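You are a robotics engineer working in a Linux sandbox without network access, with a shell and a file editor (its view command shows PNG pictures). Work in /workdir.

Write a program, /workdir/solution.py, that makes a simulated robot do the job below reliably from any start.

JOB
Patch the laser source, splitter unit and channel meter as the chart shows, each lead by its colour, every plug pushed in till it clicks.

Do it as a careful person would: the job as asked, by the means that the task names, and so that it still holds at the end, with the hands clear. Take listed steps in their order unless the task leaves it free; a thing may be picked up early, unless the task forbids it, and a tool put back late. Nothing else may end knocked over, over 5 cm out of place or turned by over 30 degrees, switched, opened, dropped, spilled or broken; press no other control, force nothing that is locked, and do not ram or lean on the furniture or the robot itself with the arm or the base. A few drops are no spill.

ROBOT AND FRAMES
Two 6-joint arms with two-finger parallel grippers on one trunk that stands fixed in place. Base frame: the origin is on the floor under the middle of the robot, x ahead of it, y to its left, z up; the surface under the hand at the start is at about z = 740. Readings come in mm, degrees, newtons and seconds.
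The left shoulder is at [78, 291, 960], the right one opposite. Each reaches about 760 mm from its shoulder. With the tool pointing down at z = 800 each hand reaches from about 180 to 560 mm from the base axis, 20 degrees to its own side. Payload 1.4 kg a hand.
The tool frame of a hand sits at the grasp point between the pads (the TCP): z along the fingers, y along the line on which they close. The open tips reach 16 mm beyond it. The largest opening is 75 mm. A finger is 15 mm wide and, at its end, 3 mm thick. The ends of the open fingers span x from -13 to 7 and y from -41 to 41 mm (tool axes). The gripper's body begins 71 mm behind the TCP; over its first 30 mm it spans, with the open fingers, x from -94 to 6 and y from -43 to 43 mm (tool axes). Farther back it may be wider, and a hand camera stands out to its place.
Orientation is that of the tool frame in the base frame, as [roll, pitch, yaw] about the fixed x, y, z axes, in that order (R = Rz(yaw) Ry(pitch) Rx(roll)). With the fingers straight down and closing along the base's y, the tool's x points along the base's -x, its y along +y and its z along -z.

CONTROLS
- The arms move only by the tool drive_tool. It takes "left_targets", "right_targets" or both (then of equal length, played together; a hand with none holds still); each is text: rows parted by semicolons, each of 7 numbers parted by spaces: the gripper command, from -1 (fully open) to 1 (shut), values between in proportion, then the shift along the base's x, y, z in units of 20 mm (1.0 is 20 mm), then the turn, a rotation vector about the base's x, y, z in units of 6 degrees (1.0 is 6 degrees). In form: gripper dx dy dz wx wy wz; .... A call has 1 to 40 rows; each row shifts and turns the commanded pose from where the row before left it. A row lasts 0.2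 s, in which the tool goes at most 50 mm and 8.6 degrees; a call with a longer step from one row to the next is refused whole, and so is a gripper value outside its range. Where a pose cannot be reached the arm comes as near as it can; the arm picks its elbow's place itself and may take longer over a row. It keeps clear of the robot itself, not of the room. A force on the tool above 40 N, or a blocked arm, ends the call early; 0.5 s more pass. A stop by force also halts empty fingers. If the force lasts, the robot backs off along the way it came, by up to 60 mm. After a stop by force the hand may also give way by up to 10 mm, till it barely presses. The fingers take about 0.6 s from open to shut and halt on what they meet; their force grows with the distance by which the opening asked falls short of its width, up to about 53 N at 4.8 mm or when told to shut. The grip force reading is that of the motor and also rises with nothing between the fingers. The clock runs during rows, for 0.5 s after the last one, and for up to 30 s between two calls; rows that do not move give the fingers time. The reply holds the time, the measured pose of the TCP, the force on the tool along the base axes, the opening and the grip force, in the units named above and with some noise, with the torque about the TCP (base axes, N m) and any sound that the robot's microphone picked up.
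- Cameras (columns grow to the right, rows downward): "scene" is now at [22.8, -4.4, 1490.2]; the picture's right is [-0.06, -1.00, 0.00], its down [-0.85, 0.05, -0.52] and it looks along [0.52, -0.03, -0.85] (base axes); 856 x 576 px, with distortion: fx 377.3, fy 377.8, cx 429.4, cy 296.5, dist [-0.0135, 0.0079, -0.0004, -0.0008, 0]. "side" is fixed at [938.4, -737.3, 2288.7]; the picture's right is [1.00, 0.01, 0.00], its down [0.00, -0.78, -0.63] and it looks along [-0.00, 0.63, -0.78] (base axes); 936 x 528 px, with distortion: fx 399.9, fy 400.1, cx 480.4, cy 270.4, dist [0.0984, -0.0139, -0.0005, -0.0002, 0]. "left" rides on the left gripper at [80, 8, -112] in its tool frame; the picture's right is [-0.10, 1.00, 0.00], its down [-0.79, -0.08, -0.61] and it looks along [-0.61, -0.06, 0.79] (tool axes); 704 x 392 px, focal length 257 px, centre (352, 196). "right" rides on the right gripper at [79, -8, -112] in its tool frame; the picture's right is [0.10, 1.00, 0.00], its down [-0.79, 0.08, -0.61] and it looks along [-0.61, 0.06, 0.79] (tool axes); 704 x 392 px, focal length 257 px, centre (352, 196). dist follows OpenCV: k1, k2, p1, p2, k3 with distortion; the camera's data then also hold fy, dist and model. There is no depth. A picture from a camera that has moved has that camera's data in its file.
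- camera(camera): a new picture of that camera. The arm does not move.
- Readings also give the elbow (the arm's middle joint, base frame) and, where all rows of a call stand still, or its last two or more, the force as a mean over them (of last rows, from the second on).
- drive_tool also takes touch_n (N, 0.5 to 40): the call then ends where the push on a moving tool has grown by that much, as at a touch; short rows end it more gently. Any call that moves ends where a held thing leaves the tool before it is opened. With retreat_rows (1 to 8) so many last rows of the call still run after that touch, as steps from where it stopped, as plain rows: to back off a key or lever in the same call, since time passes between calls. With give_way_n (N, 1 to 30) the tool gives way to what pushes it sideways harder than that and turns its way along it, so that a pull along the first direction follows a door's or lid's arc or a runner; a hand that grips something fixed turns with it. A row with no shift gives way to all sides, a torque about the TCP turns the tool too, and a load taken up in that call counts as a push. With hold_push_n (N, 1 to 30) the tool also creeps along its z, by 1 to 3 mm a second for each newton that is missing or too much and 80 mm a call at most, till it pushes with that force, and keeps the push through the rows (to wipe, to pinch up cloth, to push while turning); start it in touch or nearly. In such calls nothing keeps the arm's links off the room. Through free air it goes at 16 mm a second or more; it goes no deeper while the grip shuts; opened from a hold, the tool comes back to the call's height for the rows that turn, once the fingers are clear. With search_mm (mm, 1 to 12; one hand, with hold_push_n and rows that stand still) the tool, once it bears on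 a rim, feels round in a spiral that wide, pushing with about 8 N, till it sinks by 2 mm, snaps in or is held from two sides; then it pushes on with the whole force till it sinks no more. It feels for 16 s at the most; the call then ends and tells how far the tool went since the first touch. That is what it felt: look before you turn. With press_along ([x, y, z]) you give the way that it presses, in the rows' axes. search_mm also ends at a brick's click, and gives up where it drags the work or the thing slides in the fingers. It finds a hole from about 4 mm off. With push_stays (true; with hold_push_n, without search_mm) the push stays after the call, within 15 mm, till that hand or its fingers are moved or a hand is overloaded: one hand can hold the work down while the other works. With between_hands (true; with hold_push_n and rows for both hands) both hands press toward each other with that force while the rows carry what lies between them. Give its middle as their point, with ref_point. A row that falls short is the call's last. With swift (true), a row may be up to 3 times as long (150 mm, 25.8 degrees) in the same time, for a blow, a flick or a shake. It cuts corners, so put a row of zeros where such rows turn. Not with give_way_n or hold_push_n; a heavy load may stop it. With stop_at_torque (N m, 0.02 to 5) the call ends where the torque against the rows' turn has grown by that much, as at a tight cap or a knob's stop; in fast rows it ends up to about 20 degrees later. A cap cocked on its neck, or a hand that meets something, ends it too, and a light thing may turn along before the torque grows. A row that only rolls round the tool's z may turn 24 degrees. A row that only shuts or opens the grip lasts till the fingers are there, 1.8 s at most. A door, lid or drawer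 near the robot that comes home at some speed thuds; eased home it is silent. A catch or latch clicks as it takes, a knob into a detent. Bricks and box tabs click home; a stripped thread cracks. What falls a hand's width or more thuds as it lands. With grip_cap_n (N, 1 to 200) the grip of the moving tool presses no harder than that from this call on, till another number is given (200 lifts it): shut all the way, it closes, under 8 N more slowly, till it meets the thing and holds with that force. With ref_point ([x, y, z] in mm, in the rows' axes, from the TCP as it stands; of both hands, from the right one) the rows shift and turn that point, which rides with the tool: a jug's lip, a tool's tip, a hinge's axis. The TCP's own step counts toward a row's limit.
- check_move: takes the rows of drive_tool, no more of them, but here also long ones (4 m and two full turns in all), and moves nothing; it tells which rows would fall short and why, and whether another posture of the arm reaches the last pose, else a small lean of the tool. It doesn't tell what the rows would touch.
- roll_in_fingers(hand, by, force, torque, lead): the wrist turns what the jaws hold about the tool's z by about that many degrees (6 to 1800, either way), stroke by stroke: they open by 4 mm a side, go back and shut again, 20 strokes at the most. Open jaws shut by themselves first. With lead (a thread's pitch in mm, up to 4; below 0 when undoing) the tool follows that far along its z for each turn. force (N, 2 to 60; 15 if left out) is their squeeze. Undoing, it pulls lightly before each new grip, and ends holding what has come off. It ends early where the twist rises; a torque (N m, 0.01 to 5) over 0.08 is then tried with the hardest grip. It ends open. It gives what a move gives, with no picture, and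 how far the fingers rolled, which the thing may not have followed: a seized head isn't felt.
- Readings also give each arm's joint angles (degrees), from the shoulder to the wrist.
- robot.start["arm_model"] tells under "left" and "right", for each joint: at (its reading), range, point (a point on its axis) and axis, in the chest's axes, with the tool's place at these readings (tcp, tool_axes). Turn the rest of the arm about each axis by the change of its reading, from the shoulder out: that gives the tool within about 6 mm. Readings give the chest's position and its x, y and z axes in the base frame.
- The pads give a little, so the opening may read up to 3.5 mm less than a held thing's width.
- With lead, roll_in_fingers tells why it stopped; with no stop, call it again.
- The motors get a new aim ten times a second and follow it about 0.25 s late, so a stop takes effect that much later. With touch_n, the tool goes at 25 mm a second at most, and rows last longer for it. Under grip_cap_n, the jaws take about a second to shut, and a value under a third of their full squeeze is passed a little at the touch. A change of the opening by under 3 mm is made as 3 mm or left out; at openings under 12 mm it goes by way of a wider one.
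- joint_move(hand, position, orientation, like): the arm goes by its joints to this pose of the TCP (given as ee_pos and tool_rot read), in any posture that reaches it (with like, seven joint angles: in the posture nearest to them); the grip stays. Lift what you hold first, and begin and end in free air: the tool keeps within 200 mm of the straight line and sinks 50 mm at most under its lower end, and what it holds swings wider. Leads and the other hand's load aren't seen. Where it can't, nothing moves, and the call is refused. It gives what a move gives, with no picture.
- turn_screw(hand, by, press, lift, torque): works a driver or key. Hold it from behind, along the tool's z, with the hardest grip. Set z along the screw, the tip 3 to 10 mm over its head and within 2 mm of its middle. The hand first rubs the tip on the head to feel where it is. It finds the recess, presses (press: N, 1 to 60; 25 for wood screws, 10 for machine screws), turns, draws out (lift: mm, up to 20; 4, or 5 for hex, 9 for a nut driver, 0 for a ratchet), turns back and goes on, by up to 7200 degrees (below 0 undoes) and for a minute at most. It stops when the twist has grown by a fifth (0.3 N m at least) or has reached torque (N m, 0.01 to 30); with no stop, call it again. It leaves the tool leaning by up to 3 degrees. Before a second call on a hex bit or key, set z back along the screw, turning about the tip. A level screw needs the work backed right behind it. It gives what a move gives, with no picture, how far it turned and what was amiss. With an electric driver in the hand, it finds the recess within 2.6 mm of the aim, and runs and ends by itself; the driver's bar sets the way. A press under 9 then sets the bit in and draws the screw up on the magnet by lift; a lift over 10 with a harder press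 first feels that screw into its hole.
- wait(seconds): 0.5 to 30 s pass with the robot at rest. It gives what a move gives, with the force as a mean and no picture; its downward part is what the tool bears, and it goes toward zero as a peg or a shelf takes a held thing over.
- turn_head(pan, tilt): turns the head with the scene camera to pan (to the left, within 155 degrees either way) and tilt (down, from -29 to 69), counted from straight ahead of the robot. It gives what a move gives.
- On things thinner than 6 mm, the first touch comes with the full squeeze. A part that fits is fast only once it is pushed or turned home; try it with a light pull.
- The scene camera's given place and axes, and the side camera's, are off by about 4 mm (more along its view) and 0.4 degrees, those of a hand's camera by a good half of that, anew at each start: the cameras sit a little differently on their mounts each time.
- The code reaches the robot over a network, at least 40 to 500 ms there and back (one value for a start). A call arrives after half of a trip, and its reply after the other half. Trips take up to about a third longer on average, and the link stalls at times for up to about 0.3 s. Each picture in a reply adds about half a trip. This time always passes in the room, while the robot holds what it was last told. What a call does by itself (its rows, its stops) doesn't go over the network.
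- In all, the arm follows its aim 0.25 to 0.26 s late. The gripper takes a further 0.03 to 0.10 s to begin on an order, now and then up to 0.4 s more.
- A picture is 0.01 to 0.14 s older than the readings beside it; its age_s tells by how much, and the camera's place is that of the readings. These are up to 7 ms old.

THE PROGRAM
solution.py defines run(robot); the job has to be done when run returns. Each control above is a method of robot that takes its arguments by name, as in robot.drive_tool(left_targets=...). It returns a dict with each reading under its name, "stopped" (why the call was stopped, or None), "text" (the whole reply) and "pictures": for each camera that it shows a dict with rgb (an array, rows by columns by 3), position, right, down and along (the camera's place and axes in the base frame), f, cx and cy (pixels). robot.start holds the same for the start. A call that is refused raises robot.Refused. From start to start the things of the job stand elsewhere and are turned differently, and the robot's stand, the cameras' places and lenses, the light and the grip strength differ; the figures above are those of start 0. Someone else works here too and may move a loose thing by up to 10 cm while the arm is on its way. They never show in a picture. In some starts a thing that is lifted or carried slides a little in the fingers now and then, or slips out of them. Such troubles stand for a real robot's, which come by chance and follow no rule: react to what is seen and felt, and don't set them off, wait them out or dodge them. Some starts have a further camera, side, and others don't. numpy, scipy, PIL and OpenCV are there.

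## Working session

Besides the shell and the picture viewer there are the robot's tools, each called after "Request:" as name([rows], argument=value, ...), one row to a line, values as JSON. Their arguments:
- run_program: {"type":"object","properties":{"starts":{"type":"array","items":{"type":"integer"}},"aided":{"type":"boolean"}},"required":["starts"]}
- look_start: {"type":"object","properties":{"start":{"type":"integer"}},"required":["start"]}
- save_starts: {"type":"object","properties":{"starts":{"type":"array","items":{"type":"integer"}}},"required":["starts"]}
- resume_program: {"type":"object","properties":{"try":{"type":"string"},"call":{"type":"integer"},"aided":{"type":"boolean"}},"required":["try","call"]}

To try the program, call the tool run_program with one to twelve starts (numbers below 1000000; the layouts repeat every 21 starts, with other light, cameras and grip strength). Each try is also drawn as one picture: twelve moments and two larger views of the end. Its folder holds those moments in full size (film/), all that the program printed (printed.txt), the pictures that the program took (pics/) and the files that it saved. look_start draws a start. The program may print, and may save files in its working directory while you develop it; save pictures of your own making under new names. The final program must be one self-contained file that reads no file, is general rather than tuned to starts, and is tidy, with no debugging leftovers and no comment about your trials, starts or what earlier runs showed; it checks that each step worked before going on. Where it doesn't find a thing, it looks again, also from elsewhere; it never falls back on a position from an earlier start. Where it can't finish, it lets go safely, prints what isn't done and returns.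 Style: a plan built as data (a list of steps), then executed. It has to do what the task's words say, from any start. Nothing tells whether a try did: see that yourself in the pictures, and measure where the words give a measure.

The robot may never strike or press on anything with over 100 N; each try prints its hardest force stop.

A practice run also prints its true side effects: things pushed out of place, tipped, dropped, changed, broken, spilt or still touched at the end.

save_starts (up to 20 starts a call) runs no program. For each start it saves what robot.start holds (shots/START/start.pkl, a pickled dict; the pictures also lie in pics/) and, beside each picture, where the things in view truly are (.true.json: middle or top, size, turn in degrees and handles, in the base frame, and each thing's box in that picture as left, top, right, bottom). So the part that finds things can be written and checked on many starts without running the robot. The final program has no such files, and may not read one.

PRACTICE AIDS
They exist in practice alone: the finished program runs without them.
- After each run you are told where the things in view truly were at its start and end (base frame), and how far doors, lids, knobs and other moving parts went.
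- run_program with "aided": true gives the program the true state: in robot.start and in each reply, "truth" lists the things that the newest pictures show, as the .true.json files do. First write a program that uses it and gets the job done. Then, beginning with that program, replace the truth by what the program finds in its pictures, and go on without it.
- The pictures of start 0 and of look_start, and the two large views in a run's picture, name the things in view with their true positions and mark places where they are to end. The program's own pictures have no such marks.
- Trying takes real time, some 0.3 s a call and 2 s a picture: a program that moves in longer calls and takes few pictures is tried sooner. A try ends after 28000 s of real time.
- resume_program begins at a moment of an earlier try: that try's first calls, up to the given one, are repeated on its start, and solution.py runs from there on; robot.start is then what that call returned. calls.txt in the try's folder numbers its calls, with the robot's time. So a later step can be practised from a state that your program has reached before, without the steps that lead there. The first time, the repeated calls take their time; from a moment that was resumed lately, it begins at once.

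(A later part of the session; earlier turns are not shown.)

```bash
cd /workdir && cat src/g_job.py
```

```text
# ---------------------------------------------------------------- the job

# Places of the TCP for a look at the bench (y toward the arm's own side), and the hand's yaw that way.
SURVEYS = [[((-90, 220, 170), 0), ((-230, 220, 170), 0)],
           [((-60, 100, 120), 0), ((-160, 60, 120), 0), ((-60, 220, 120), 0), ((-160, 200, 120), 0),
            ((-200, 330, 150), 40), ((-110, 340, 130), 0), ((-100, 120, 120), -50), ((-100, 180, 120), 50)]]
PORT_GROUPS = (("OUT", "IN"), ("1", "2", "3", "4"), ("A", "B", "C", "D"))
STROKES = (12, 17, 22, 27, 32)
FIRM_STROKES = (24, 31, 38)
BRUSH_HEIGHTS = (11, 10, 12, 9)
ROUNDS = 4
Choice = namedtuple("Choice", "cost hand grip")


def same_stance(choice, other):
    return choice.hand is other.hand and abs(wrapped(choice.grip.skew - other.grip.skew)) < 60


def off_path(point, path):
    """How far a point lies from a line with corners, seen from above."""
    points = np.vstack([np.linspace(start, end, 40) for start, end in zip(path, path[1:])])
    return np.linalg.norm((points - point)[:, :2], axis=1).min()


def hindrance(plug, ends, free_plug):
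    """How much a lead with its ends in these ports, one or two, will be in the way of taking this plug."""
    middle, behind = place(plug, [PLUG_MIDDLE, -70 * EX])
    mouths = [port_point(port) for port in ends]
    crowding = sum(2 * np.clip(2 - off_path(middle, [mouth, mouth - 60 * EX]) / 30, 0, 1)
                   + 0.3 * np.clip(2.2 - off_path(behind, [mouth, mouth - 60 * EX]) / 25, 0, 1) for mouth in mouths)
    if len(ends) == 1:
        path = [mouths[0], mouths[0] - 110 * EX] + ([] if free_plug is None else [place(free_plug, BOOT_END)])
        return crowding + np.clip(1.1 - off_path(middle, path) / 50, 0, 0.8)
    width = abs(mouths[0][1] - mouths[1][1])
    beyond = np.abs(middle - np.mean(mouths, axis=0))[:2] - [55 + (LEAD_LENGTH - width) / 2, width / 2 + 40]
    return crowding + 0.7 * max(1 - np.linalg.norm(np.maximum(beyond, 0)) / 60, 0)


class Job:
    """The steps of the job, and what they have found out so far."""

    def __init__(self, robot):
        self.link, self.panel = Link(robot), Panel()
        self.bench = Bench(self.panel)
        self.hands = {name: Hand(self.link, name, self.panel) for name in HANDS}
        self.panel_guess = PANEL_GUESS
        self.chart = {}
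        self.home = set()
        self.shunned = {port: [] for port in PORTS}
        self.bad_places = {port: [] for port in PORTS}
        self.brushings = Counter()
        self.on_side = set()
        self.busy = self.hold = None

    def other(self, hand):
        return next(other for other in self.hands.values() if other is not hand)

    def use(self, hand):
        """Give this hand the bench to itself."""
        if self.busy is not hand:
            self.other(hand).park()
        self.busy = hand
        return hand

    def hands_for(self, port):
        """Both hands, the one nearer to this port first."""
        return sorted(self.hands.values(), key=lambda hand: abs(hand.calibration.shoulder_place()[1] - PORTS[port]))

    # Looking

    def calibrate(self, name):
        hand = self.use(self.hands[name])
        calibrate(hand, self.panel_guess)
        self.panel_guess = hand.chain.points[0] - hand.calibration.shoulder_place()
        LOG('cal', name, self.panel_guess, len(hand.calibration.views), list(self.panel.labels))

    def read_chart(self):
        hand = self.busy
        for camera in ((-40, -40, 260), (-20, -100, 230), (-80, 20, 280), (-60, -160, 260)):
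            tool = hand.pose_to_see(np.array(camera, float), (340, -50, 150), 105)
            if hand.white is not None and hand.solve(tool) is not None:
                hand.go(tool)
                self.chart = read_chart(hand.look())
                if self.chart:
                    return
        raise Trouble("the chart cannot be read")

    def look_from(self, hand, tool, gape=OPEN):
        self.use(hand).rise(min(TRAVEL_Z, tool[2, 3]))
        hand.gape = gape
        hand.go(tool)

    def survey(self, colours):
        """Look over the bench, from more and more places, till the loose plugs of these colours are known."""
        for places in SURVEYS:
            for hand in sorted(self.hands.values(), key=lambda hand: hand is not self.busy):
                for (x, y, z), yaw in places:
                    if all(len(self.bench.loose(colour)) == self.bench.count_loose(colour) for colour in colours):
                        return
                    tool = pose((x, hand.side * y - 50, z), tool_axes(hand.side * yaw, 0))
                    if hand.solve(tool) is not None:
                        self.look_from(hand, tool)
                        self.bench.update(hand.look())

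    def port_views(self, ports):
        """Well-placed pictures of these ports from above, from one place after another."""
        middle = np.mean([port_point(port) for port in ports], axis=0)
        for hand in self.hands_for(ports[len(ports) // 2]):
            for offset in ((-95, 0, 125), (-125, 25, 115), (-125, -25, 115), (-160, 0, 110)):
                tool = hand.pose_to_see(middle + offset, middle - 20 * EX, 130)
                tool[2, 3] = max(tool[2, 3], HOVER_Z)
                if hand.solve(tool) is not None:
                    self.look_from(hand, tool)
                    view = hand.look()
                    self.bench.update(view)
                    if view.placed:
                        yield view

    def inspect(self, ports):
        """See what sits in these ports, and give how deep."""
        depths, unclear = {}, list(ports)
        for view in self.port_views(ports):
            for port in list(unclear):
                depth = depth_in_port(view, self.chart[port], port)
                if depth is not None:
                    self.panel.filled[port], depths[port] = self.chart[port], depth
                elif mouth_shows(view, port):
                    self.panel.filled.pop(port, None)
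                else:
                    continue
                if depth is None or depth < SEATED_X - 2:
                    self.home.discard(port)
                unclear.remove(port)
            if not unclear:
                break
        return depths

    # Planning

    def choose(self, colour, plug, grips, port=None, shunned=(), stance=None, margin=4):
        """The least awkward way to take this plug; with a port, a way in which it can then go into that."""
        costs = {grip: grip_cost(self.bench, colour, plug, grip, margin) + sum(likeness(grip, bad) for bad in shunned)
                 for grip in grips}
        choices = [Choice(cost + 0.3 * (hand is not self.busy), hand, grip)
                   for grip, cost in costs.items() for hand in self.hands.values() if cost < np.inf]
        choices = [choice._replace(cost=choice.cost + 2 * (stance is not None and not same_stance(choice, stance)))
                   for choice in choices]
        suits = {}
        for cost, hand, grip in sorted(choices, key=lambda choice: choice.cost):
            plugger, tilt = (self.other(hand), TAKING_TILT) if grip in GIVING_GRIPS else (hand, grip.tilt)
            if (plugger, tilt) not in suits:
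                suits[plugger, tilt] = port is None or reaches_port(plugger, port, plain_hold(tilt))
            if (suits[plugger, tilt] and reaches_down(hand, grip_pose(plug, grip))
                    and hover_pose(hand, plug, grip) is not None):
                return Choice(cost, hand, grip)
        return Choice(np.inf, None, None)

    def decide(self, port, plug, stance=None):
        """A grip to plug in or hand over if there is a fair one, else one to move the plug to a better place."""
        colour, shunned = self.chart[port], self.shunned[port]
        direct = self.choose(colour, plug, GIVING_GRIPS if port in self.on_side else PLUGGING_GRIPS, port, shunned, stance)
        direct = direct._replace(cost=direct.cost - 3 * (port in self.on_side))
        if direct.cost < 4.5:
            return direct
        for margin in (4, 1.5):
            indirect = self.choose(colour, plug, PLUGGING_GRIPS + MOVING_GRIPS, None, shunned, stance, margin)
            if indirect.hand is not None:
                return direct if direct.cost < indirect.cost + 2 else indirect
        return None

    def lookout(self, port, plug):
        """A way to stand over a plug that no hand can take, for a closer look."""
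        for skew, hand in product((0, 180), self.hands_for(port)):
            if hover_pose(hand, plug, Grip(20, skew, 0, BODY)) is not None:
                return Choice(np.inf, hand, Grip(20, skew, 0, BODY))
        raise Hopeless(f"no hand reaches the {self.chart[port]} plug")

    def pair_up(self, colour):
        """Each empty port of this colour with the loose plug that suits it better."""
        ports = [port for port in PORTS if self.chart[port] == colour and port not in self.panel.filled]

        def effort(pairs):
            return sum(min(self.choose(colour, plug, PLUGGING_GRIPS, port).cost, 6) + abs(plug[1, 3] - PORTS[port]) / 60
                       for port, plug in pairs)

        plugs = self.bench.loose(colour)
        return min((list(zip(order, plugs)) for order in (ports, ports[::-1])), key=effort)

    def partner(self, port):
        return next(other for other in PORTS if other != port and self.chart[other] == self.chart[port])

    def pairs(self):
        return {port: plug for colour in HUES for port, plug in self.pair_up(colour)}

    def plan_set_up(self):
        steps = [("calibrate", name) for name, hand in self.hands.items() if hand.white is None]
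        return steps if self.chart else steps[:1] + [("read_chart",)] + steps[1:]

    def plan_survey(self):
        return [("survey", HUES)]

    def plan_clearing(self):
        """The steps that bring plugs away from the units' fronts, the nearest to them first."""
        bound = [(port, plug) for port, plug in self.pairs().items() if wall_bound(self.bench, plug, 6)]
        return [("clear", *pair) for pair in sorted(bound, key=lambda pair: -pair[1][0, 3])]

    def plan_patching(self):
        """The steps that are still to do, in the order that lays the fewest leads over plugs still to be taken."""
        pairs = self.pairs()

        @lru_cache(maxsize=None)
        def lying(port, partner_done):
            partner = self.partner(port)
            end = port_point(partner) + BOOT_END - 20 * EX
            return dragged(pairs[port], end) if partner_done and partner in pairs else pairs[port]

        @lru_cache(maxsize=None)
        def trapped(port, partner_done):
            return wall_bound(self.bench, lying(port, partner_done), 6)

        @lru_cache(maxsize=None)
        def hindered(port, partner_done, ends):
            free = self.partner(ends[0])
            return hindrance(lying(port, partner_done), ends, lying(free, True) if free in pairs else None)

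        def risk(port, left):
            partner_done = self.partner(port) not in left
            leads = [tuple(end for end in PORTS if self.chart[end] == colour and end not in left)
                     for colour in HUES if colour != self.chart[port]]
            cover = sum(hindered(port, partner_done, ends) for ends in leads if ends)
            x, y = pairs[port][:2, 3]
            remote = np.hypot(x, 2 * max(abs(y + 50) - 230, 0)) / 150
            return cover + cover ** 2 + 8 * trapped(port, partner_done) + 0.03 * remote * len(left)

        @lru_cache(maxsize=None)
        def best(left):
            rests = {port: best(left - {port}) for port in left}
            return min(((risk(port, left) + cost, [port] + rest) for port, (cost, rest) in rests.items()), default=(0, []))

        order = best(frozenset(pairs))[1]
        steps = [("press", port) for port in self.panel.filled if port not in self.home]
        for count, port in enumerate(order):
            steps += [("patch", port, lying(port, self.partner(port) not in order[count:])), ("press", port)]
        return steps + [("inspect", ports) for ports in PORT_GROUPS]

    def free_spot(self, port, near):
        """A bare place near here for the held plug, from which it can be taken straight to its port."""
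        hold, colour = self.hold, self.hold.colour
        grid = np.array([(x, y, LYING_Z, 0, 0, heading(near) + yaw) for x, y, yaw in product(
            range(-204, -43, 10), range(-460, 350, 14), (0, -20, 20, -45, 45, -75, 75))])
        plugs = poses(grid) @ pose(-PLUG_MIDDLE)
        along = (plugs @ np.array([(x, 0, 0, 1) for x in (-3, -22, -40, -60, -90)]).T)[:, :3].swapaxes(1, 2)
        clutter = (np.maximum([10, 20, 10, 5, 0] - self.bench.clearance_at(colour, along), 0).sum(1)
                   + self.bench.overhang_at(along) @ [0.2, 0.5, 0.3, 0.3, 0.3])
        again = sum(np.maximum(1 - np.linalg.norm(along[:, 1] - place(old, PLUG_MIDDLE), axis=1) / radius, 0)
                    for old, radius in self.bad_places[port])
        shift = along[:, 3, :2] - place(near, BOOT_END)[:2]
        anchors = [port_point(name) + BOOT_END for name, other in self.panel.filled.items() if other == colour]
        ends = anchors + [place(plug, BOOT_END) for plug in self.bench.loose(colour)] + [place(near, BOOT_END)]
        lead = along[:, 3] - ends[0]
        stretch = np.maximum(np.linalg.norm(lead, axis=1) - LEAD_LENGTH + 30 * len(anchors), 0)
        # A loop in its lead can hold a plug on edge, so one that is moved again and again is laid out straight.
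        loop = np.maximum(280 - np.sum(lead * plugs[:, :3, 0], axis=1), 0) * np.clip(len(self.bad_places[port]) - 1, 0, 3)
        costs = (clutter / 3 + 3 * again + np.linalg.norm(shift, axis=1) / 80 + np.maximum(-shift @ near[:2, 0], 0) / 60
                 + np.abs(wrapped(grid[:, 5] - heading(near))) / 45 + stretch / (1 if anchors else 20)
                 + np.maximum(grid[:, 0] + 75, 0) / 40 + loop / 120)
        pluggers = [hand for hand in self.hands.values() if reaches_port(hand, port, plain_hold(30))]
        needs = [(pluggers, Grip(30, 0, 0, BODY))]
        if port in self.on_side:
            needs.append(([self.other(hand) for hand in pluggers], GIVING_GRIPS[0]))

        def can_take(plug, hands, grip):
            tools = [grip_pose(plug, grip._replace(skew=skew)) for skew in (-9, 9)]
            return (all(has_room(self.bench, tool, 20, 8) for tool in tools)
                    and any(all(reaches_down(hand, tool) for tool in tools) for hand in hands))

        while costs.min() < np.inf:
            best = np.argmin(costs)
            plug, tool = plugs[best], hold.resting(plugs[best])
            if (all(can_take(plug, *need) for need in needs[::-1])
                    and has_room(self.bench, tool, 20, 8) and reaches_down(hold.hand, tool)):
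                return plug
            costs[(np.abs(grid - grid[best]) < [11, 30, 1, 1, 1, 1]).all(1)] = np.inf
        raise Trouble(f"there is no free place for the {colour} plug")

    # Working

    def hover(self, port, near):
        """Bring a hand over the nearest loose plug of this port's colour; give its pose and the grip for it, if any."""
        colour = self.chart[port]
        for looks_left in range(5, -1, -1):
            self.survey([colour])
            if not self.bench.loose(colour):
                raise Hopeless(f"no loose {colour} plug shows")
            plug = min(self.bench.loose(colour), key=lambda plug: apart(plug, near))
            stance = self.decide(port, plug) or self.lookout(port, plug)
            self.look_from(stance.hand, hover_pose(stance.hand, plug, stance.grip), 45)
            found = find_near(self.bench, stance.hand, colour, plug)
            if found is not None:
                near, choice = found, self.decide(port, found, stance)
                LOG(' fetch', colour, port, near[:3, 3], round(heading(near)), *((choice.hand.name, choice.grip, round(choice.cost, 1)) if choice else ()), TRUTH(colour, near))
                if choice is None:
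                    return found, None
                if same_stance(choice, stance) and apart(found, plug) < 40:
                    return found, choice.grip
                if looks_left < 4:
                    self.look_from(choice.hand, hover_pose(choice.hand, found, choice.grip), 45)
                    return found, choice.grip
        raise Trouble(f"the {colour} plug is not where it was seen")

    def uncover(self, port, plug, grip):
        """Brush leads that lie along the plug off it, toward the units first; tell whether the hand had room."""
        count, skew = self.brushings[port], 0 if abs(grip.skew) < 90 else 180
        if count >= len(BRUSH_HEIGHTS) or not self.bench.covered(self.chart[port], plug):
            return False
        for side in sorted((1, -1), key=lambda side: -side * plug[0, 1]):
            tools = brush_poses(plug, skew, side, BRUSH_HEIGHTS[count])
            if all(has_room(self.bench, tool, BRUSH_GAPE, 5) and self.busy.solve(tool) is not None for tool in tools):
                self.brushings[port] += 1
                brush(self.busy, tools)
                return True
        return False

    def pick_up(self, port, plug, grip):
        """Take the plug, and tell whether it sits squarely in the fingers."""
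        hand, colour = self.busy, self.chart[port]
        self.shunned[port].append(grip)
        distance = run_in(self.bench, colour, plug, grip)[1]
        if distance and not reaches_down(hand, grip_pose(plug @ pose(distance * EX), grip)):
            distance = 0
        LOG('  run in', distance) if distance else None
        plug, tool, height = straddle(hand, colour, plug, grip, distance)
        square = grip in PLUGGING_GRIPS + GIVING_GRIPS and height < 3.5
        if square and abs(grip.skew) > 15:
            plug, tool = square_up(hand, colour, plug, tool, grip)
        # A wide grip has either a lead between the pads as well, or the plug by two edges.
        beside = place(plug, corners(np.arange(-14, 15) + grip.along, np.arange(-13, 14), (0,)))
        crowded = self.bench.foreign_at(colour, beside).any()
        widest = SQUARE_WIDTH + abs(grip.lean) / 8 if crowded else 14.5
        width = shut_on(hand, colour, *((2.5, 8) if grip.along == BOOT else (7.5, widest)))
        self.shunned[port] = [grip] if crowded else []
        if grip.along != BOOT and not grip.lean and width < SQUARE_WIDTH:
            known, on_side = port in self.on_side, width < FLAT_WIDTHS[0]
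            self.on_side = self.on_side - {port} | ({port} if on_side else set())
            if on_side != known and grip in PLUGGING_GRIPS + GIVING_GRIPS:
                raise Trouble(f"the {colour} plug lies on its {'narrow' if on_side else 'broad'} side")
        lean = grip.lean * np.sign(np.cos(np.radians(grip.skew)))
        self.hold = Hold(hand, colour, held_pose(plug, tool, grip), lean, crowded)
        self.bench.forget(colour, plug)
        self.bad_places[port].append((plug, 80 if crowded else 35))
        ahead = place(plug, corners(np.arange(grip.along + 8, 1), np.arange(-8, 9), (0,)))
        if np.sum(self.bench.foreign_at(colour, ahead)) > 15 and not grip.lean and not distance:
            LOG('  draw back')
            hand.nudge([*(plug[:2, 0] * grip.along), 6, 0, 0, 0], speed=8.0)
        return square and width < FLAT_WIDTHS[1] and (width < FLAT_WIDTHS[0]) == (grip in GIVING_GRIPS)

    def tow(self, port, trapped):
        """Draw a plug that no hand can take away from the units, by its lead's other end; give its new place."""
        colour, partner = self.chart[port], self.partner(port)
        others = [plug for plug in self.bench.loose(colour) if apart(plug, trapped) > 30]
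        other, grip = self.hover(partner, others[0]) if others else (None, None)
        if grip is None:
            raise Hopeless(f"no hand can take the {colour} plug where it lies")
        self.pick_up(partner, other, grip)
        self.bad_places[partner].clear()
        hand, boot = self.busy, place(trapped, BOOT_END) * [1, 1, 0]
        start = place(other, BOOT_END)
        side = np.sign(start[1] - boot[1])
        first = np.degrees(np.arctan2(boot[0] - start[0], abs(start[1] - boot[1])))
        for last, swing in product((38, 32, 26, 44, 20), (0.4, 0.7, 1)):
            arc = [(angle, TOW_SPAN - 15) for angle in np.linspace(first, last, 4)]
            arc.append((last, TOW_SPAN + max(boot[0] + 48, 25) / np.sin(np.radians(last))))
            ends = [boot + turn("z", side * (90 + angle)) @ [span, 0, height]
                    for (angle, span), height in zip(arc, (70, 120, TOW_Z, TOW_Z, TOW_Z))]
            yaws = heading(other) - (heading(other) + grip.skew) * swing * np.array([0.4, 0.7, 1, 1, 1])
            tools = [pose(end, turn("z", yaw)) @ np.linalg.inv(self.hold.pose @ pose(BOOT_END))
                     for end, yaw in zip(ends, yaws)]
            if all(hand.solve(tool) is not None for tool in tools):
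                hand.rise(60, speed=12.0)
                self.hold.carry(*tools, speed=18.0)
                towed = dragged(trapped, ends[-1], TOW_SPAN)
                LOG('  tow', last, ends[-1], trapped[:3, 3], '->', towed[:3, 3], heading(towed))
                self.bench.sighted[colour] = [towed]
                hand.go(tools[-2], tools[1], speed=25.0)
                self.put_down(partner, pose(place(towed, BOOT_END) - place(trapped, BOOT_END)) @ other)
                return towed
        raise Trouble(f"the {hand.name} hand has no room to tow the {colour} lead")

    def put_down(self, port, near=None):
        """Lay the held plug at a better place, and give that."""
        hand = self.busy
        here = hand.tool() @ self.hold.pose
        spot = self.free_spot(port, here if near is None else near)
        tool, close = self.hold.resting(spot), apart(spot, here) < 90
        LOG('  move to', spot[:3, 3], heading(spot), self.hold.lean)
        hand.rise(35 if close else CARRY_Z, speed=12.0)
        self.hold.carry(pose((max(hand.tool()[2, 3] - tool[2, 3], 25) if close else 55) * EZ) @ tool)
        self.shunned[port].clear()
        return self.leave(tool, spot)

    def put_back(self, port):
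        """Lay the held plug down where it was taken off the bench, and give that place."""
        hand, tool = self.busy, self.hold.taken_at
        if tool[2, 3] > 25:
            return self.put_down(port)
        hand.go(raised(tool, np.clip(hand.tool()[2, 3] - tool[2, 3], 25, 55)), speed=15.0)
        plug = tool @ self.hold.pose
        return self.leave(tool, pose((*plug[:2, 3], LYING_Z), turn("z", heading(plug))))

    def leave(self, tool, spot):
        lay_down(self.busy, tool)
        LOG('  laid', TRUTH(self.hold.colour, spot))
        self.bench.sighted[self.hold.colour].insert(0, spot)
        self.hold = None
        return spot

    def hand_over(self, port):
        """Pass the held plug to the other hand, whose pads meet it on its other two faces."""
        giver, taker = self.busy, self.other(self.busy)
        giver.rise(CARRY_Z, speed=15.0)
        held = offer(self.hold, taker, (PORTS[port] + PORTS[self.partner(port)]) / 2)
        try:
            self.hold, self.busy = take_over(self.hold, taker, held), taker
        finally:
            self.other(self.busy).back_off()
            self.other(self.busy).park()
        shut_on(taker, self.hold.colour, *FLAT_WIDTHS)

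    def plug_in(self, port):
        hand, hold = self.busy, self.hold
        hand.rise(50, speed=12.0)
        hold.check()
        hand.rise(CARRY_Z)
        way = [at_port(port, hold.pose, *spot) for spot in ((-70, 50), (-14, 45))]
        hold.carry(*[tool for tool in way if hand.solve(tool) is not None], speed=25.0)
        hand.go(at_port(port, hold.pose, -14), speed=15.0)
        enter(hold, port)
        self.push_home(port, STROKES)

    def push_home(self, port, forces):
        if press_home(self.hold, port, forces):
            self.home.add(port)
        self.panel.filled[port] = self.hold.colour
        LOG('  pressed', port, port in self.home, self.hold.nose(port), TRUTH(self.hold.colour, pose(port_point(port))))
        self.let_go()

    def let_go(self):
        self.hold = None
        self.busy.release()
        self.busy.rise(HOVER_Z, speed=12.0)

    def recover(self, port, trouble):
        """Free the hand after a step that did not work, laying down what it holds; give that place."""
        print(f"port {port}: {trouble}")
        LOG('TROUBLE', port, trouble)
        hand = self.busy
        for way in (self.put_back, self.put_down) if isinstance(trouble, Snagged) else (self.put_down, self.put_back):
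            if self.hold and hand.read("opening") > 2:
                try:
                    if self.hold.nose(port)[0] > -20 and abs(self.hold.nose(port)[2]) < 20:
                        hand.nudge([-25, 0, 0, 0, 0, 0], speed=8.0)
                        hand.rise(CARRY_Z)
                    return way(port)
                except Trouble as further:
                    print(f"port {port}: {further}")
                    LOG('TROUBLE2', port, further)
        self.let_go()
        return None

    def clear(self, port, near):
        """Move the plug that lay near here away from the units."""
        self.patch(port, near, only_clear=True)

    def patch(self, port, near, only_clear=False):
        """Put a plug of the chart's colour, the one that lay near here, into this port."""
        for _ in range(10):
            if port in self.panel.filled:
                return
            grip = None
            try:
                near, grip = self.hover(port, near)
                if only_clear and not wall_bound(self.bench, near, 6):
                    return
                if grip is None:
                    near = self.tow(port, near)
                    continue
                if self.uncover(port, near, grip):
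                    continue
                ready = self.pick_up(port, near, grip) and not only_clear
                if ready and grip in GIVING_GRIPS:
                    self.hand_over(port)
                if ready and reaches_port(self.busy, port, self.hold.pose):
                    self.plug_in(port)
                else:
                    near = self.put_down(port)
            except Hopeless:
                raise
            except Trouble as trouble:
                spot = self.recover(port, trouble)
                near = near if spot is None or grip is None else spot

    def press(self, port):
        """Take a plug that is in its port but not home by a flatter grip, which can push harder."""
        if port in self.home or port not in self.panel.filled:
            return
        ways = [(hand, tilt) for tilt in (50, 42, 35) for hand in self.hands_for(port)
                if reaches_port(hand, port, port_hold(tilt))]
        depth = self.inspect([port]).get(port, 5)
        for hand, tilt in ways[:2]:
            if port in self.home or port not in self.panel.filled:
                return
            self.use(hand).rise(HOVER_Z)
            self.hold = take_in_port(hand, self.chart[port], port, depth, tilt)
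            self.push_home(port, FIRM_STROKES)
            if port not in self.home:
                depth = self.inspect([port]).get(port, 5)
                if depth > SEATED_X - 1.2:
                    self.home.add(port)

    def park(self):
        self.busy.rise(TRAVEL_Z)
        self.busy.gape = OPEN
        self.busy.park()

    def execute(self, plan):
        for name, *arguments in plan:
            try:
                getattr(self, name)(*arguments)
            except (Trouble, ArithmeticError, LookupError, TypeError, ValueError, cv2.error) as trouble:
                print(f"{name}: {trouble}")
                LOG('TRACE', __import__('traceback').format_exc()) if not isinstance(trouble, Trouble) else None
                LOG('TROUBLE3', name, trouble)
                with suppress(Trouble):
                    self.let_go()

    def work(self):
        for _ in range(ROUNDS):
            self.execute(self.plan_set_up())
            if not self.plan_set_up():
                for make_plan in (self.plan_survey, self.plan_clearing, self.plan_survey, self.plan_patching):
                    plan = make_plan()
                    LOG('plan', ' '.join(f'{step[1]}({step[2][0, 3]:.0f},{step[2][1, 3]:.0f})' for step in plan if len(step) > 2))
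                    self.execute(plan)
            if len(self.home) == len(PORTS):
                break
        self.execute([("park",)])

    def report(self):
        empty = [port for port in PORTS if port not in self.panel.filled]
        loose = [port for port in self.panel.filled if port not in self.home]
        for ports, state in ((empty, "no plug is in"), (loose, "the plug is not home in")):
            if ports:
                print(f"Not done: {state} {', '.join(ports)}.")
        if not empty and not loose:
            print("All ten plugs are home.")


def run(robot):
    job = Job(robot)
    job.work()
    job.report()
```

```bash
cd /workdir && cat src/f_work.py
```

```text
# ---------------------------------------------------------------- taking, laying down and plugging in

RIM_X = -1.6
SEATED_X = 8.75
HELD_SPREADS = (0.2, 0.5, 3, 1, 8, 1)
HELD_SEEMING = pose(0.55 * EZ, turn("y", -2))  # the ribs on a held plug's rear make it show this far off
OFFERED_SPREADS = (2, 2, 1.5, 1, 1.5, 4)
IN_PORT_SPREADS = (6, 0.7, 0.7, 1, 1.5, 1.5)
LOOSE_GAPE = 22.0
BRUSH_GAPE = 1.0
TAKING_TILT = 30
FLAT_WIDTHS = (9.6, 10.8)  # as the opening reads across a plug's wide way
SQUARE_WIDTH = 11.8


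def find_near(bench, hand, colour, plug):
    """Look down, and give the pose of the plug that was seen here, or None if it has been moved away."""
    view = hand.look()
    others = [other for other in bench.loose(colour) if apart(other, plug) > 30]
    found = [seen for seen in bench.update(view)[colour] if all(apart(seen, other) > 25 for other in others)]
    found.sort(key=lambda seen: apart(seen, plug))
    if found and apart(found[0], plug) < 30:
        return found[0]
    fitted, share = fit_lying(view, colour, plug, LYING_SPREADS, (10, 6, 3, 2))
    LOG('  find_near', [round(apart(f, plug)) for f in found], share, apart(fitted, plug))
    bench.forget(colour, plug)
    shows = share > (0.15 if bench.covered(colour, fitted) else 0.45)
    if shows or found:
        plug = fitted if shows else found[0]
        bench.forget(colour, plug)
        bench.sighted[colour].insert(0, plug)
        return plug
    return None


def brush(hand, tools):
    """Feel the bench under the second of these poses, and follow the others at their true heights above it."""
    hand.gape = BRUSH_GAPE
    hand.go(tools[0])
    hand.go(tools[1], speed=15.0)
    hand.look()
    hand.settle(tools[1], 1.5)
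    hand.touch_down(fingertip_height(tools[1], BRUSH_GAPE))
    bench = pose(np.clip(fingertip_height(hand.tool(), BRUSH_GAPE), -2, 1.5) * EZ)
    LOG('  brush', fingertip_height(hand.tool(), BRUSH_GAPE))
    hand.nudge([0, 0, 15, 0, 0, 0], speed=6.0)
    hand.settle(bench @ tools[2], 0.8)
    for tool in tools[3:-1]:
        hand.nudge(gap(hand.tool(), bench @ tool), speed=5.0)
        LOG('   brushing', gap(bench @ tool, hand.tool())[:3])
    hand.go(tools[-1], speed=15.0)


def straddle(hand, colour, plug, grip, distance):
    """Set the open fingers on the bench on both sides of the plug, sliding in from this distance ahead.

    Give the plug's pose, the tool's, and how high the fingers stand: one of them may be on a lead.
    """
    hand.gape = grip_gape(grip)
    hand.go(raised(grip_pose(plug, grip), 55))
    hand.go(raised(grip_pose(plug, grip), 42 if distance else 28), speed=20.0)
    plug, share = fit_lying(hand.look(), colour, plug, (2.5, 5, 1, 3, 3, 8), (14, 8, 3, 2))
    LOG('  low', share, plug[:3, 3])
    if share < 0.4:
        raise Trouble(f"the {colour} plug is not under the fingers")
    for _ in range(3):
        if distance:
            ahead = grip_pose(plug @ pose(distance * EX), grip)
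            hand.go(raised(ahead, 35), raised(ahead, 6), speed=15.0)
            hand.settle(raised(ahead, 4), 1.2)
            hand.nudge(gap(hand.tool(), raised(grip_pose(plug, grip), 4)), speed=6.0)
        for height in (4,) if distance else (13, 5) if grip.lean else (13,):
            hand.settle(raised(grip_pose(plug, grip), height), 1.2)
        hand.touch_down(height)
        view = hand.look()
        plug, share = fit_lying(view, colour, plug, (1.3, 4, 0.8, 2, 2, 6), (8, 4, 2, 2))
        miss = grip_frame(plug, grip)[:3, :3].T @ gap(grip_pose(plug, grip), view.tool)[:3]
        LOG('  touch', 'share', share, 'miss', miss, plug[:3, 3], view.placed, TRUTH(colour, plug))
        if share < 0.4 or miss[2] > (3 if grip.along == BOOT else 6):
            break
        if -3.5 < miss[0] < 2.5 and abs(miss[1]) < 4.5:
            return plug, view.tool, miss[2]
        hand.nudge([*(25 * up_the_pads(view.tool)), 0, 0, 0], speed=10.0)
    raise Trouble(f"the fingers do not come down beside the {colour} plug")


def square_up(hand, colour, plug, tool, grip):
    """Let the pads turn a plug that lies askew between them, open again, and give its pose and the tool's."""
    hand.set_gape(SHUT)
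    hand.set_gape(grip_gape(grip))
    view = hand.look()
    turned = view.tool @ held_pose(plug, tool, grip)
    plug, share = fit_plug(view, colour, turned, (3, 3, 0.3, 2, 2, 10), (12, 8, 4, 2, 2))
    LOG('  squared', share, gap(turned, plug), TRUTH(colour, plug))
    if share < 0.4:
        raise Trouble(f"the {colour} plug has left the fingers")
    return plug, view.tool


def shut_on(hand, colour, least, most):
    hand.set_gape(SHUT)
    width = hand.read("opening")
    LOG('  opening', width)
    if not least < width < most:
        raise Trouble(f"the grip on the {colour} plug is {width:.1f} mm wide")
    return width


class Hold:
    """A plug in the fingers: its pose in the tool frame, and what laying it down or carrying it must heed."""

    def __init__(self, hand, colour, held, lean=0.0, crowded=False):
        self.hand, self.colour, self.pose, self.lean, self.crowded = hand, colour, held, lean, crowded
        self.clicks_before = hand.link.clicks
        self.taken_at = hand.tool()

    def carry(self, *tools, speed=20.0):
        """Go through these poses, in short stages if another lead may be caught; stop if one comes taut."""
        hand, rows = self.hand, 1 if self.crowded else 5
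        route = hand.route(tools, speed)
        for first in range(0, len(route), rows):
            slack = hand.aim
            hand.drive(route[first:first + rows], speed)
            if np.linalg.norm(hand.lag()[:2]) > 15:
                hand.drive([slack], speed)
                raise Snagged(f"a taut lead holds the {self.colour} plug back")

    def clicked(self):
        return self.hand.link.clicks > self.clicks_before

    def resting(self, plug):
        """The tool's pose that lays the plug down here."""
        tool = plug @ pose(rotation=turn("x", self.lean)) @ np.linalg.inv(self.pose)
        return pose(max(-fingertip_height(tool, 6), 0) * EZ) @ tool

    def check(self):
        """Look at the plug, and follow it if it has slid a little."""
        view = self.hand.look()
        plug, share = fit_plug(view, self.colour, view.tool @ self.pose, HELD_SPREADS, (10, 6, 3, 2))
        _, aside, rise, _, pitch, _ = gap(HELD_SEEMING, np.linalg.inv(view.tool @ self.pose) @ plug)
        LOG('  hold', round(share, 2), np.array([aside, rise, pitch]), self.hand.read("opening"), TRUTH(self.colour, view.tool @ self.pose))
        if self.hand.read("opening") < 2 or share < 0.3 or abs(rise) > 6 or abs(pitch) > 16:
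            raise Trouble(f"the {self.colour} plug has slipped in the fingers")
        self.pose = self.pose @ pose((0, 0.6 * aside, rise), turn("y", pitch if abs(pitch) > 7 else 0))

    def slide(self, distance):
        """Move the pose along the camera's line of sight, which a picture tells only roughly; give the shift."""
        sight = (self.pose[:3, 3] - self.hand.calibration.seat()[:3, 3]) @ self.pose[:3, :3]
        shift = sight / sight[0] * distance
        self.pose = self.pose @ pose(shift)
        return shift

    def nose(self, port):
        """Where the nose stands from the port's mouth, by the readings."""
        return (self.hand.tool() @ self.pose)[:3, 3] - port_point(port)

    def nose_seen(self, port):
        """The same by a picture, which holds under load too."""
        view = self.hand.look(loaded=True)
        if not view.placed:
            raise Trouble(f"the marks round port {port} do not show")
        return (view.tool @ self.pose)[:3, 3] - port_point(port)


def lay_down(hand, tool):
    """Bring the hand down to this pose, and let go of its plug on the bench."""
    hand.go(pose(12 * EZ) @ tool, speed=15.0)
    hand.settle(pose(12 * EZ) @ tool, 3.0)
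    hand.touch_down(12)
    hand.nudge([0, 0, 3, 0, 0, 0])
    hand.release()
    hand.rise(70, speed=15.0)


def offer(hold, taker, y):
    """Hold the plug out near this y for the other hand; give the pose that it is to have in that one."""
    giver = hold.hand
    held = port_hold(TAKING_TILT, (np.linalg.inv(hold.pose) @ [*PAD, 1])[0] - 20.5)
    for aside, x, lean in product((0, -40, 40, -80, 80, -130, 130, -180, 180), (-70, -100, -130), (45, 35, 55)):
        giving, taking = (pose((x, y + aside, 105), turn("x", giver.side * angle)) for angle in (-lean, 90 - lean))
        ways = [(hand, plug @ pose(height * EZ) @ np.linalg.inv(seat)) for height in (-10, 80)
                for hand, plug, seat in ((giver, giving, hold.pose), (taker, taking, held))]
        if all(hand.solve(tool) is not None for hand, tool in ways):
            hold.carry(giving @ np.linalg.inv(hold.pose))
            LOG('  offer', x, y + aside, lean)
            return held
    raise Trouble("the hands find no place to meet")


def offered_aside(view, colour, plug):
    """How far to the side the rear of an offered plug stands, as its lead turns it in the giver's fingers."""
    guesses = [plug @ pose(FRONT * EX, turn("z", yaw)) @ pose(-FRONT * EX) for yaw in range(-24, 25, 8)]
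    seen, share = max((fit_plug(view, colour, guess, OFFERED_SPREADS, (8, 5, 3, 2)) for guess in guesses),
                      key=lambda fit: fit[1])
    LOG('  offered', share, gap(np.eye(4), np.linalg.inv(plug) @ seen), place(np.linalg.inv(plug) @ seen, 1.2 * BODY * EX)[1])
    if share < 0.4:
        raise Trouble(f"the offered {colour} plug does not show")
    return place(np.linalg.inv(plug) @ seen, 1.2 * BODY * EX)[1]


def take_over(hold, taker, held):
    """Grip the offered plug behind the giver's fingers and square to them."""
    giver = hold.hand
    quarter = hold.pose @ pose(rotation=turn("x", giver.side * 90))
    plug = giver.look().tool @ quarter

    def tool_at(back, aside, height):
        return plug @ pose((-back, aside, height)) @ np.linalg.inv(held)

    taker.gape = LOOSE_GAPE + 4
    taker.go(tool_at(8, 0, 80))
    taker.go(tool_at(8, 0, 27), speed=15.0)
    aside = offered_aside(taker.look(), hold.colour, plug)
    for back, height in ((6, 14), (5, 0), (0, 0)):
        taker.settle(tool_at(back, aside, height), 1.2)
        LOG('  taking', plug[:3, :3].T @ gap(tool_at(back, aside, height), taker.tool())[:3], TRUTH(hold.colour, plug))
    shut_on(taker, hold.colour, FLAT_WIDTHS[0], 14)
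    plug = np.linalg.inv(taker.look(loaded=True).tool) @ giver.look(loaded=True).tool @ quarter
    LOG('  taken', gap(held, plug))
    return Hold(taker, hold.colour, pose(plug[:3, 3] * [1, 0, 1], held[:3, :3]))


def likeliest_spot(misses):
    """Where the nose most likely goes in, from the middle of the mouth, after it has met the rim at these spots."""
    spots = corners((0,), np.arange(-2, 2.1, 0.25), np.arange(-3, 3.1, 0.25))

    def catches(spot):
        return np.exp(-np.square(spots - spot)[:, 1:].sum(1) ** 2)

    odds = (1 + np.square(spots / (1, 0.6, 1)).sum(1)) ** -2
    for miss in misses:
        odds *= 1 - 0.9 * catches(miss)
    return max(spots, key=lambda spot: odds @ catches(spot))


def approach(hold, port, spot):
    """Creep up to this spot of the port till the nose is just within the mouth, or on its rim."""
    hand = hold.hand

    def step_to(x):
        hand.nudge(gap(hand.tool(), pose(spot) @ at_port(port, hold.pose, x)) * [1, 0.5, 0.5, 0.5, 0.5, 0.5])

    step_to(-8.5)
    for x in (-6, -4.5, -4, -4):
        step_to(x)
        hand.look()
        if x > -5 and np.abs(hold.nose(port) - spot)[1:].max() < 0.8:
            break
    LOG('   near', spot[1:], hold.nose(port))
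    for x in (-2.7, -1.3, 0):
        step_to(x)


def enter(hold, port):
    """Bring the nose into the port's mouth: there it yields to a growing push, which on the rim it does not."""
    hand, misses, drift = hold.hand, np.empty((0, 3)), -0.3 * EZ
    for _ in range(8):
        hand.settle(at_port(port, hold.pose, -12), 1.5)
        hold.check()
        spot = likeliest_spot(misses)
        approach(hold, port, spot - drift)
        base, noses = hand.aim, []
        for force in (3.0, 8.5):
            hand.drive([hand.bent(base, force * EX, port_point(port))], speed=6.0)
            noses.append(hold.nose_seen(port))
        first, second = noses
        LOG('  enter', spot[1:], first, second, TRUTH(hold.colour, pose(port_point(port))))
        hand.drive([base], speed=10.0)
        in_line = np.abs(second - first)[1:].max() < 1.5 and np.abs(second[1:]).max() < 5
        if in_line and second[0] > max(first[0] + 0.9, -0.5):
            return
        hand.go(at_port(port, hold.pose, -14), speed=5.0)
        drift = np.clip(drift + 0.4 * (first - spot) * [0, 1, 1], -1.5, 1.5)
        misses = np.vstack([misses, first])
        if abs(second[0] - RIM_X) > 1 and (in_line or second[0] < RIM_X):
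            misses += hold.slide(np.clip(RIM_X - second[0], -6, 6))
    raise Trouble(f"the {hold.colour} plug does not find the mouth of port {port}")


def press_home(hold, port, forces):
    """Push in ever firmer strokes till the latch clicks, then once more; tell whether it clicked."""
    hand = hold.hand
    base = hand.solve(at_port(port, hold.pose, SEATED_X + 1))
    if base is None:
        return False

    def stroke(force):
        with suppress(Trouble):  # at the top of a firm stroke the arm may count as blocked
            hand.drive([hand.bent(base, force * EX, port_point(port)), base], speed=18.0)
        LOG('  stroke', force, hold.nose(port), int(hold.clicked()), TRUTH(hold.colour, pose(port_point(port))))

    for force in forces:
        stroke(force)
        if hold.clicked():
            stroke(force + 4)
            return True
        nose = hold.nose(port)
        if np.abs(nose[1:]).max() > (3 if nose[0] < 2 else 5):
            raise Trouble(f"the {hold.colour} plug has slid off the rim of port {port}")
        if hand.read("opening") < 2 or nose[0] > SEATED_X + 6:
            break
    return False


def depth_in_port(view, colour, port):
    """How deep a plug of this colour sits in the port, or None if none shows there."""
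    fits = [fit_plug(view, colour, pose(port_point(port) + x * EX), IN_PORT_SPREADS, (4, 3, 2), front=-14)
            for x in (SEATED_X, 3)]
    plug, share = max(fits, key=lambda fit: fit[1])
    LOG('  depth', port, round(share, 2), plug[:3, 3] - port_point(port), view.placed, TRUTH(colour, pose(port_point(port))))
    return plug[0, 3] if share > 0.55 else None


def mouth_shows(view, port):
    point = port_point(port)
    blur = 0.2 + 0.8 * np.linalg.norm(point - view.camera[:3, 3]) / view.focal
    return match_patch(view, point, mouth_template(PATCH_STEP, blur), 3, 0.8) is not None


def take_in_port(hand, colour, port, depth, tilt):
    """Grip a plug that sits in a port."""
    held = port_hold(tilt)
    hand.gape = LOOSE_GAPE
    hand.go(at_port(port, held, depth - 10, 50))
    hand.go(at_port(port, held, depth - 3, 18), speed=15.0)
    for x, height in ((depth - 2, 0), (depth, 0)):
        hand.look()
        hand.settle(at_port(port, held, x, height), 1.2)
    plug = np.linalg.inv(hand.look().tool) @ pose(port_point(port) + depth * EX)
    LOG('  regrip', gap(held, plug))
    shut_on(hand, colour, 8.5, SQUARE_WIDTH)
    held[[0, 2], 3] = plug[[0, 2], 3]
    return Hold(hand, colour, held)
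```

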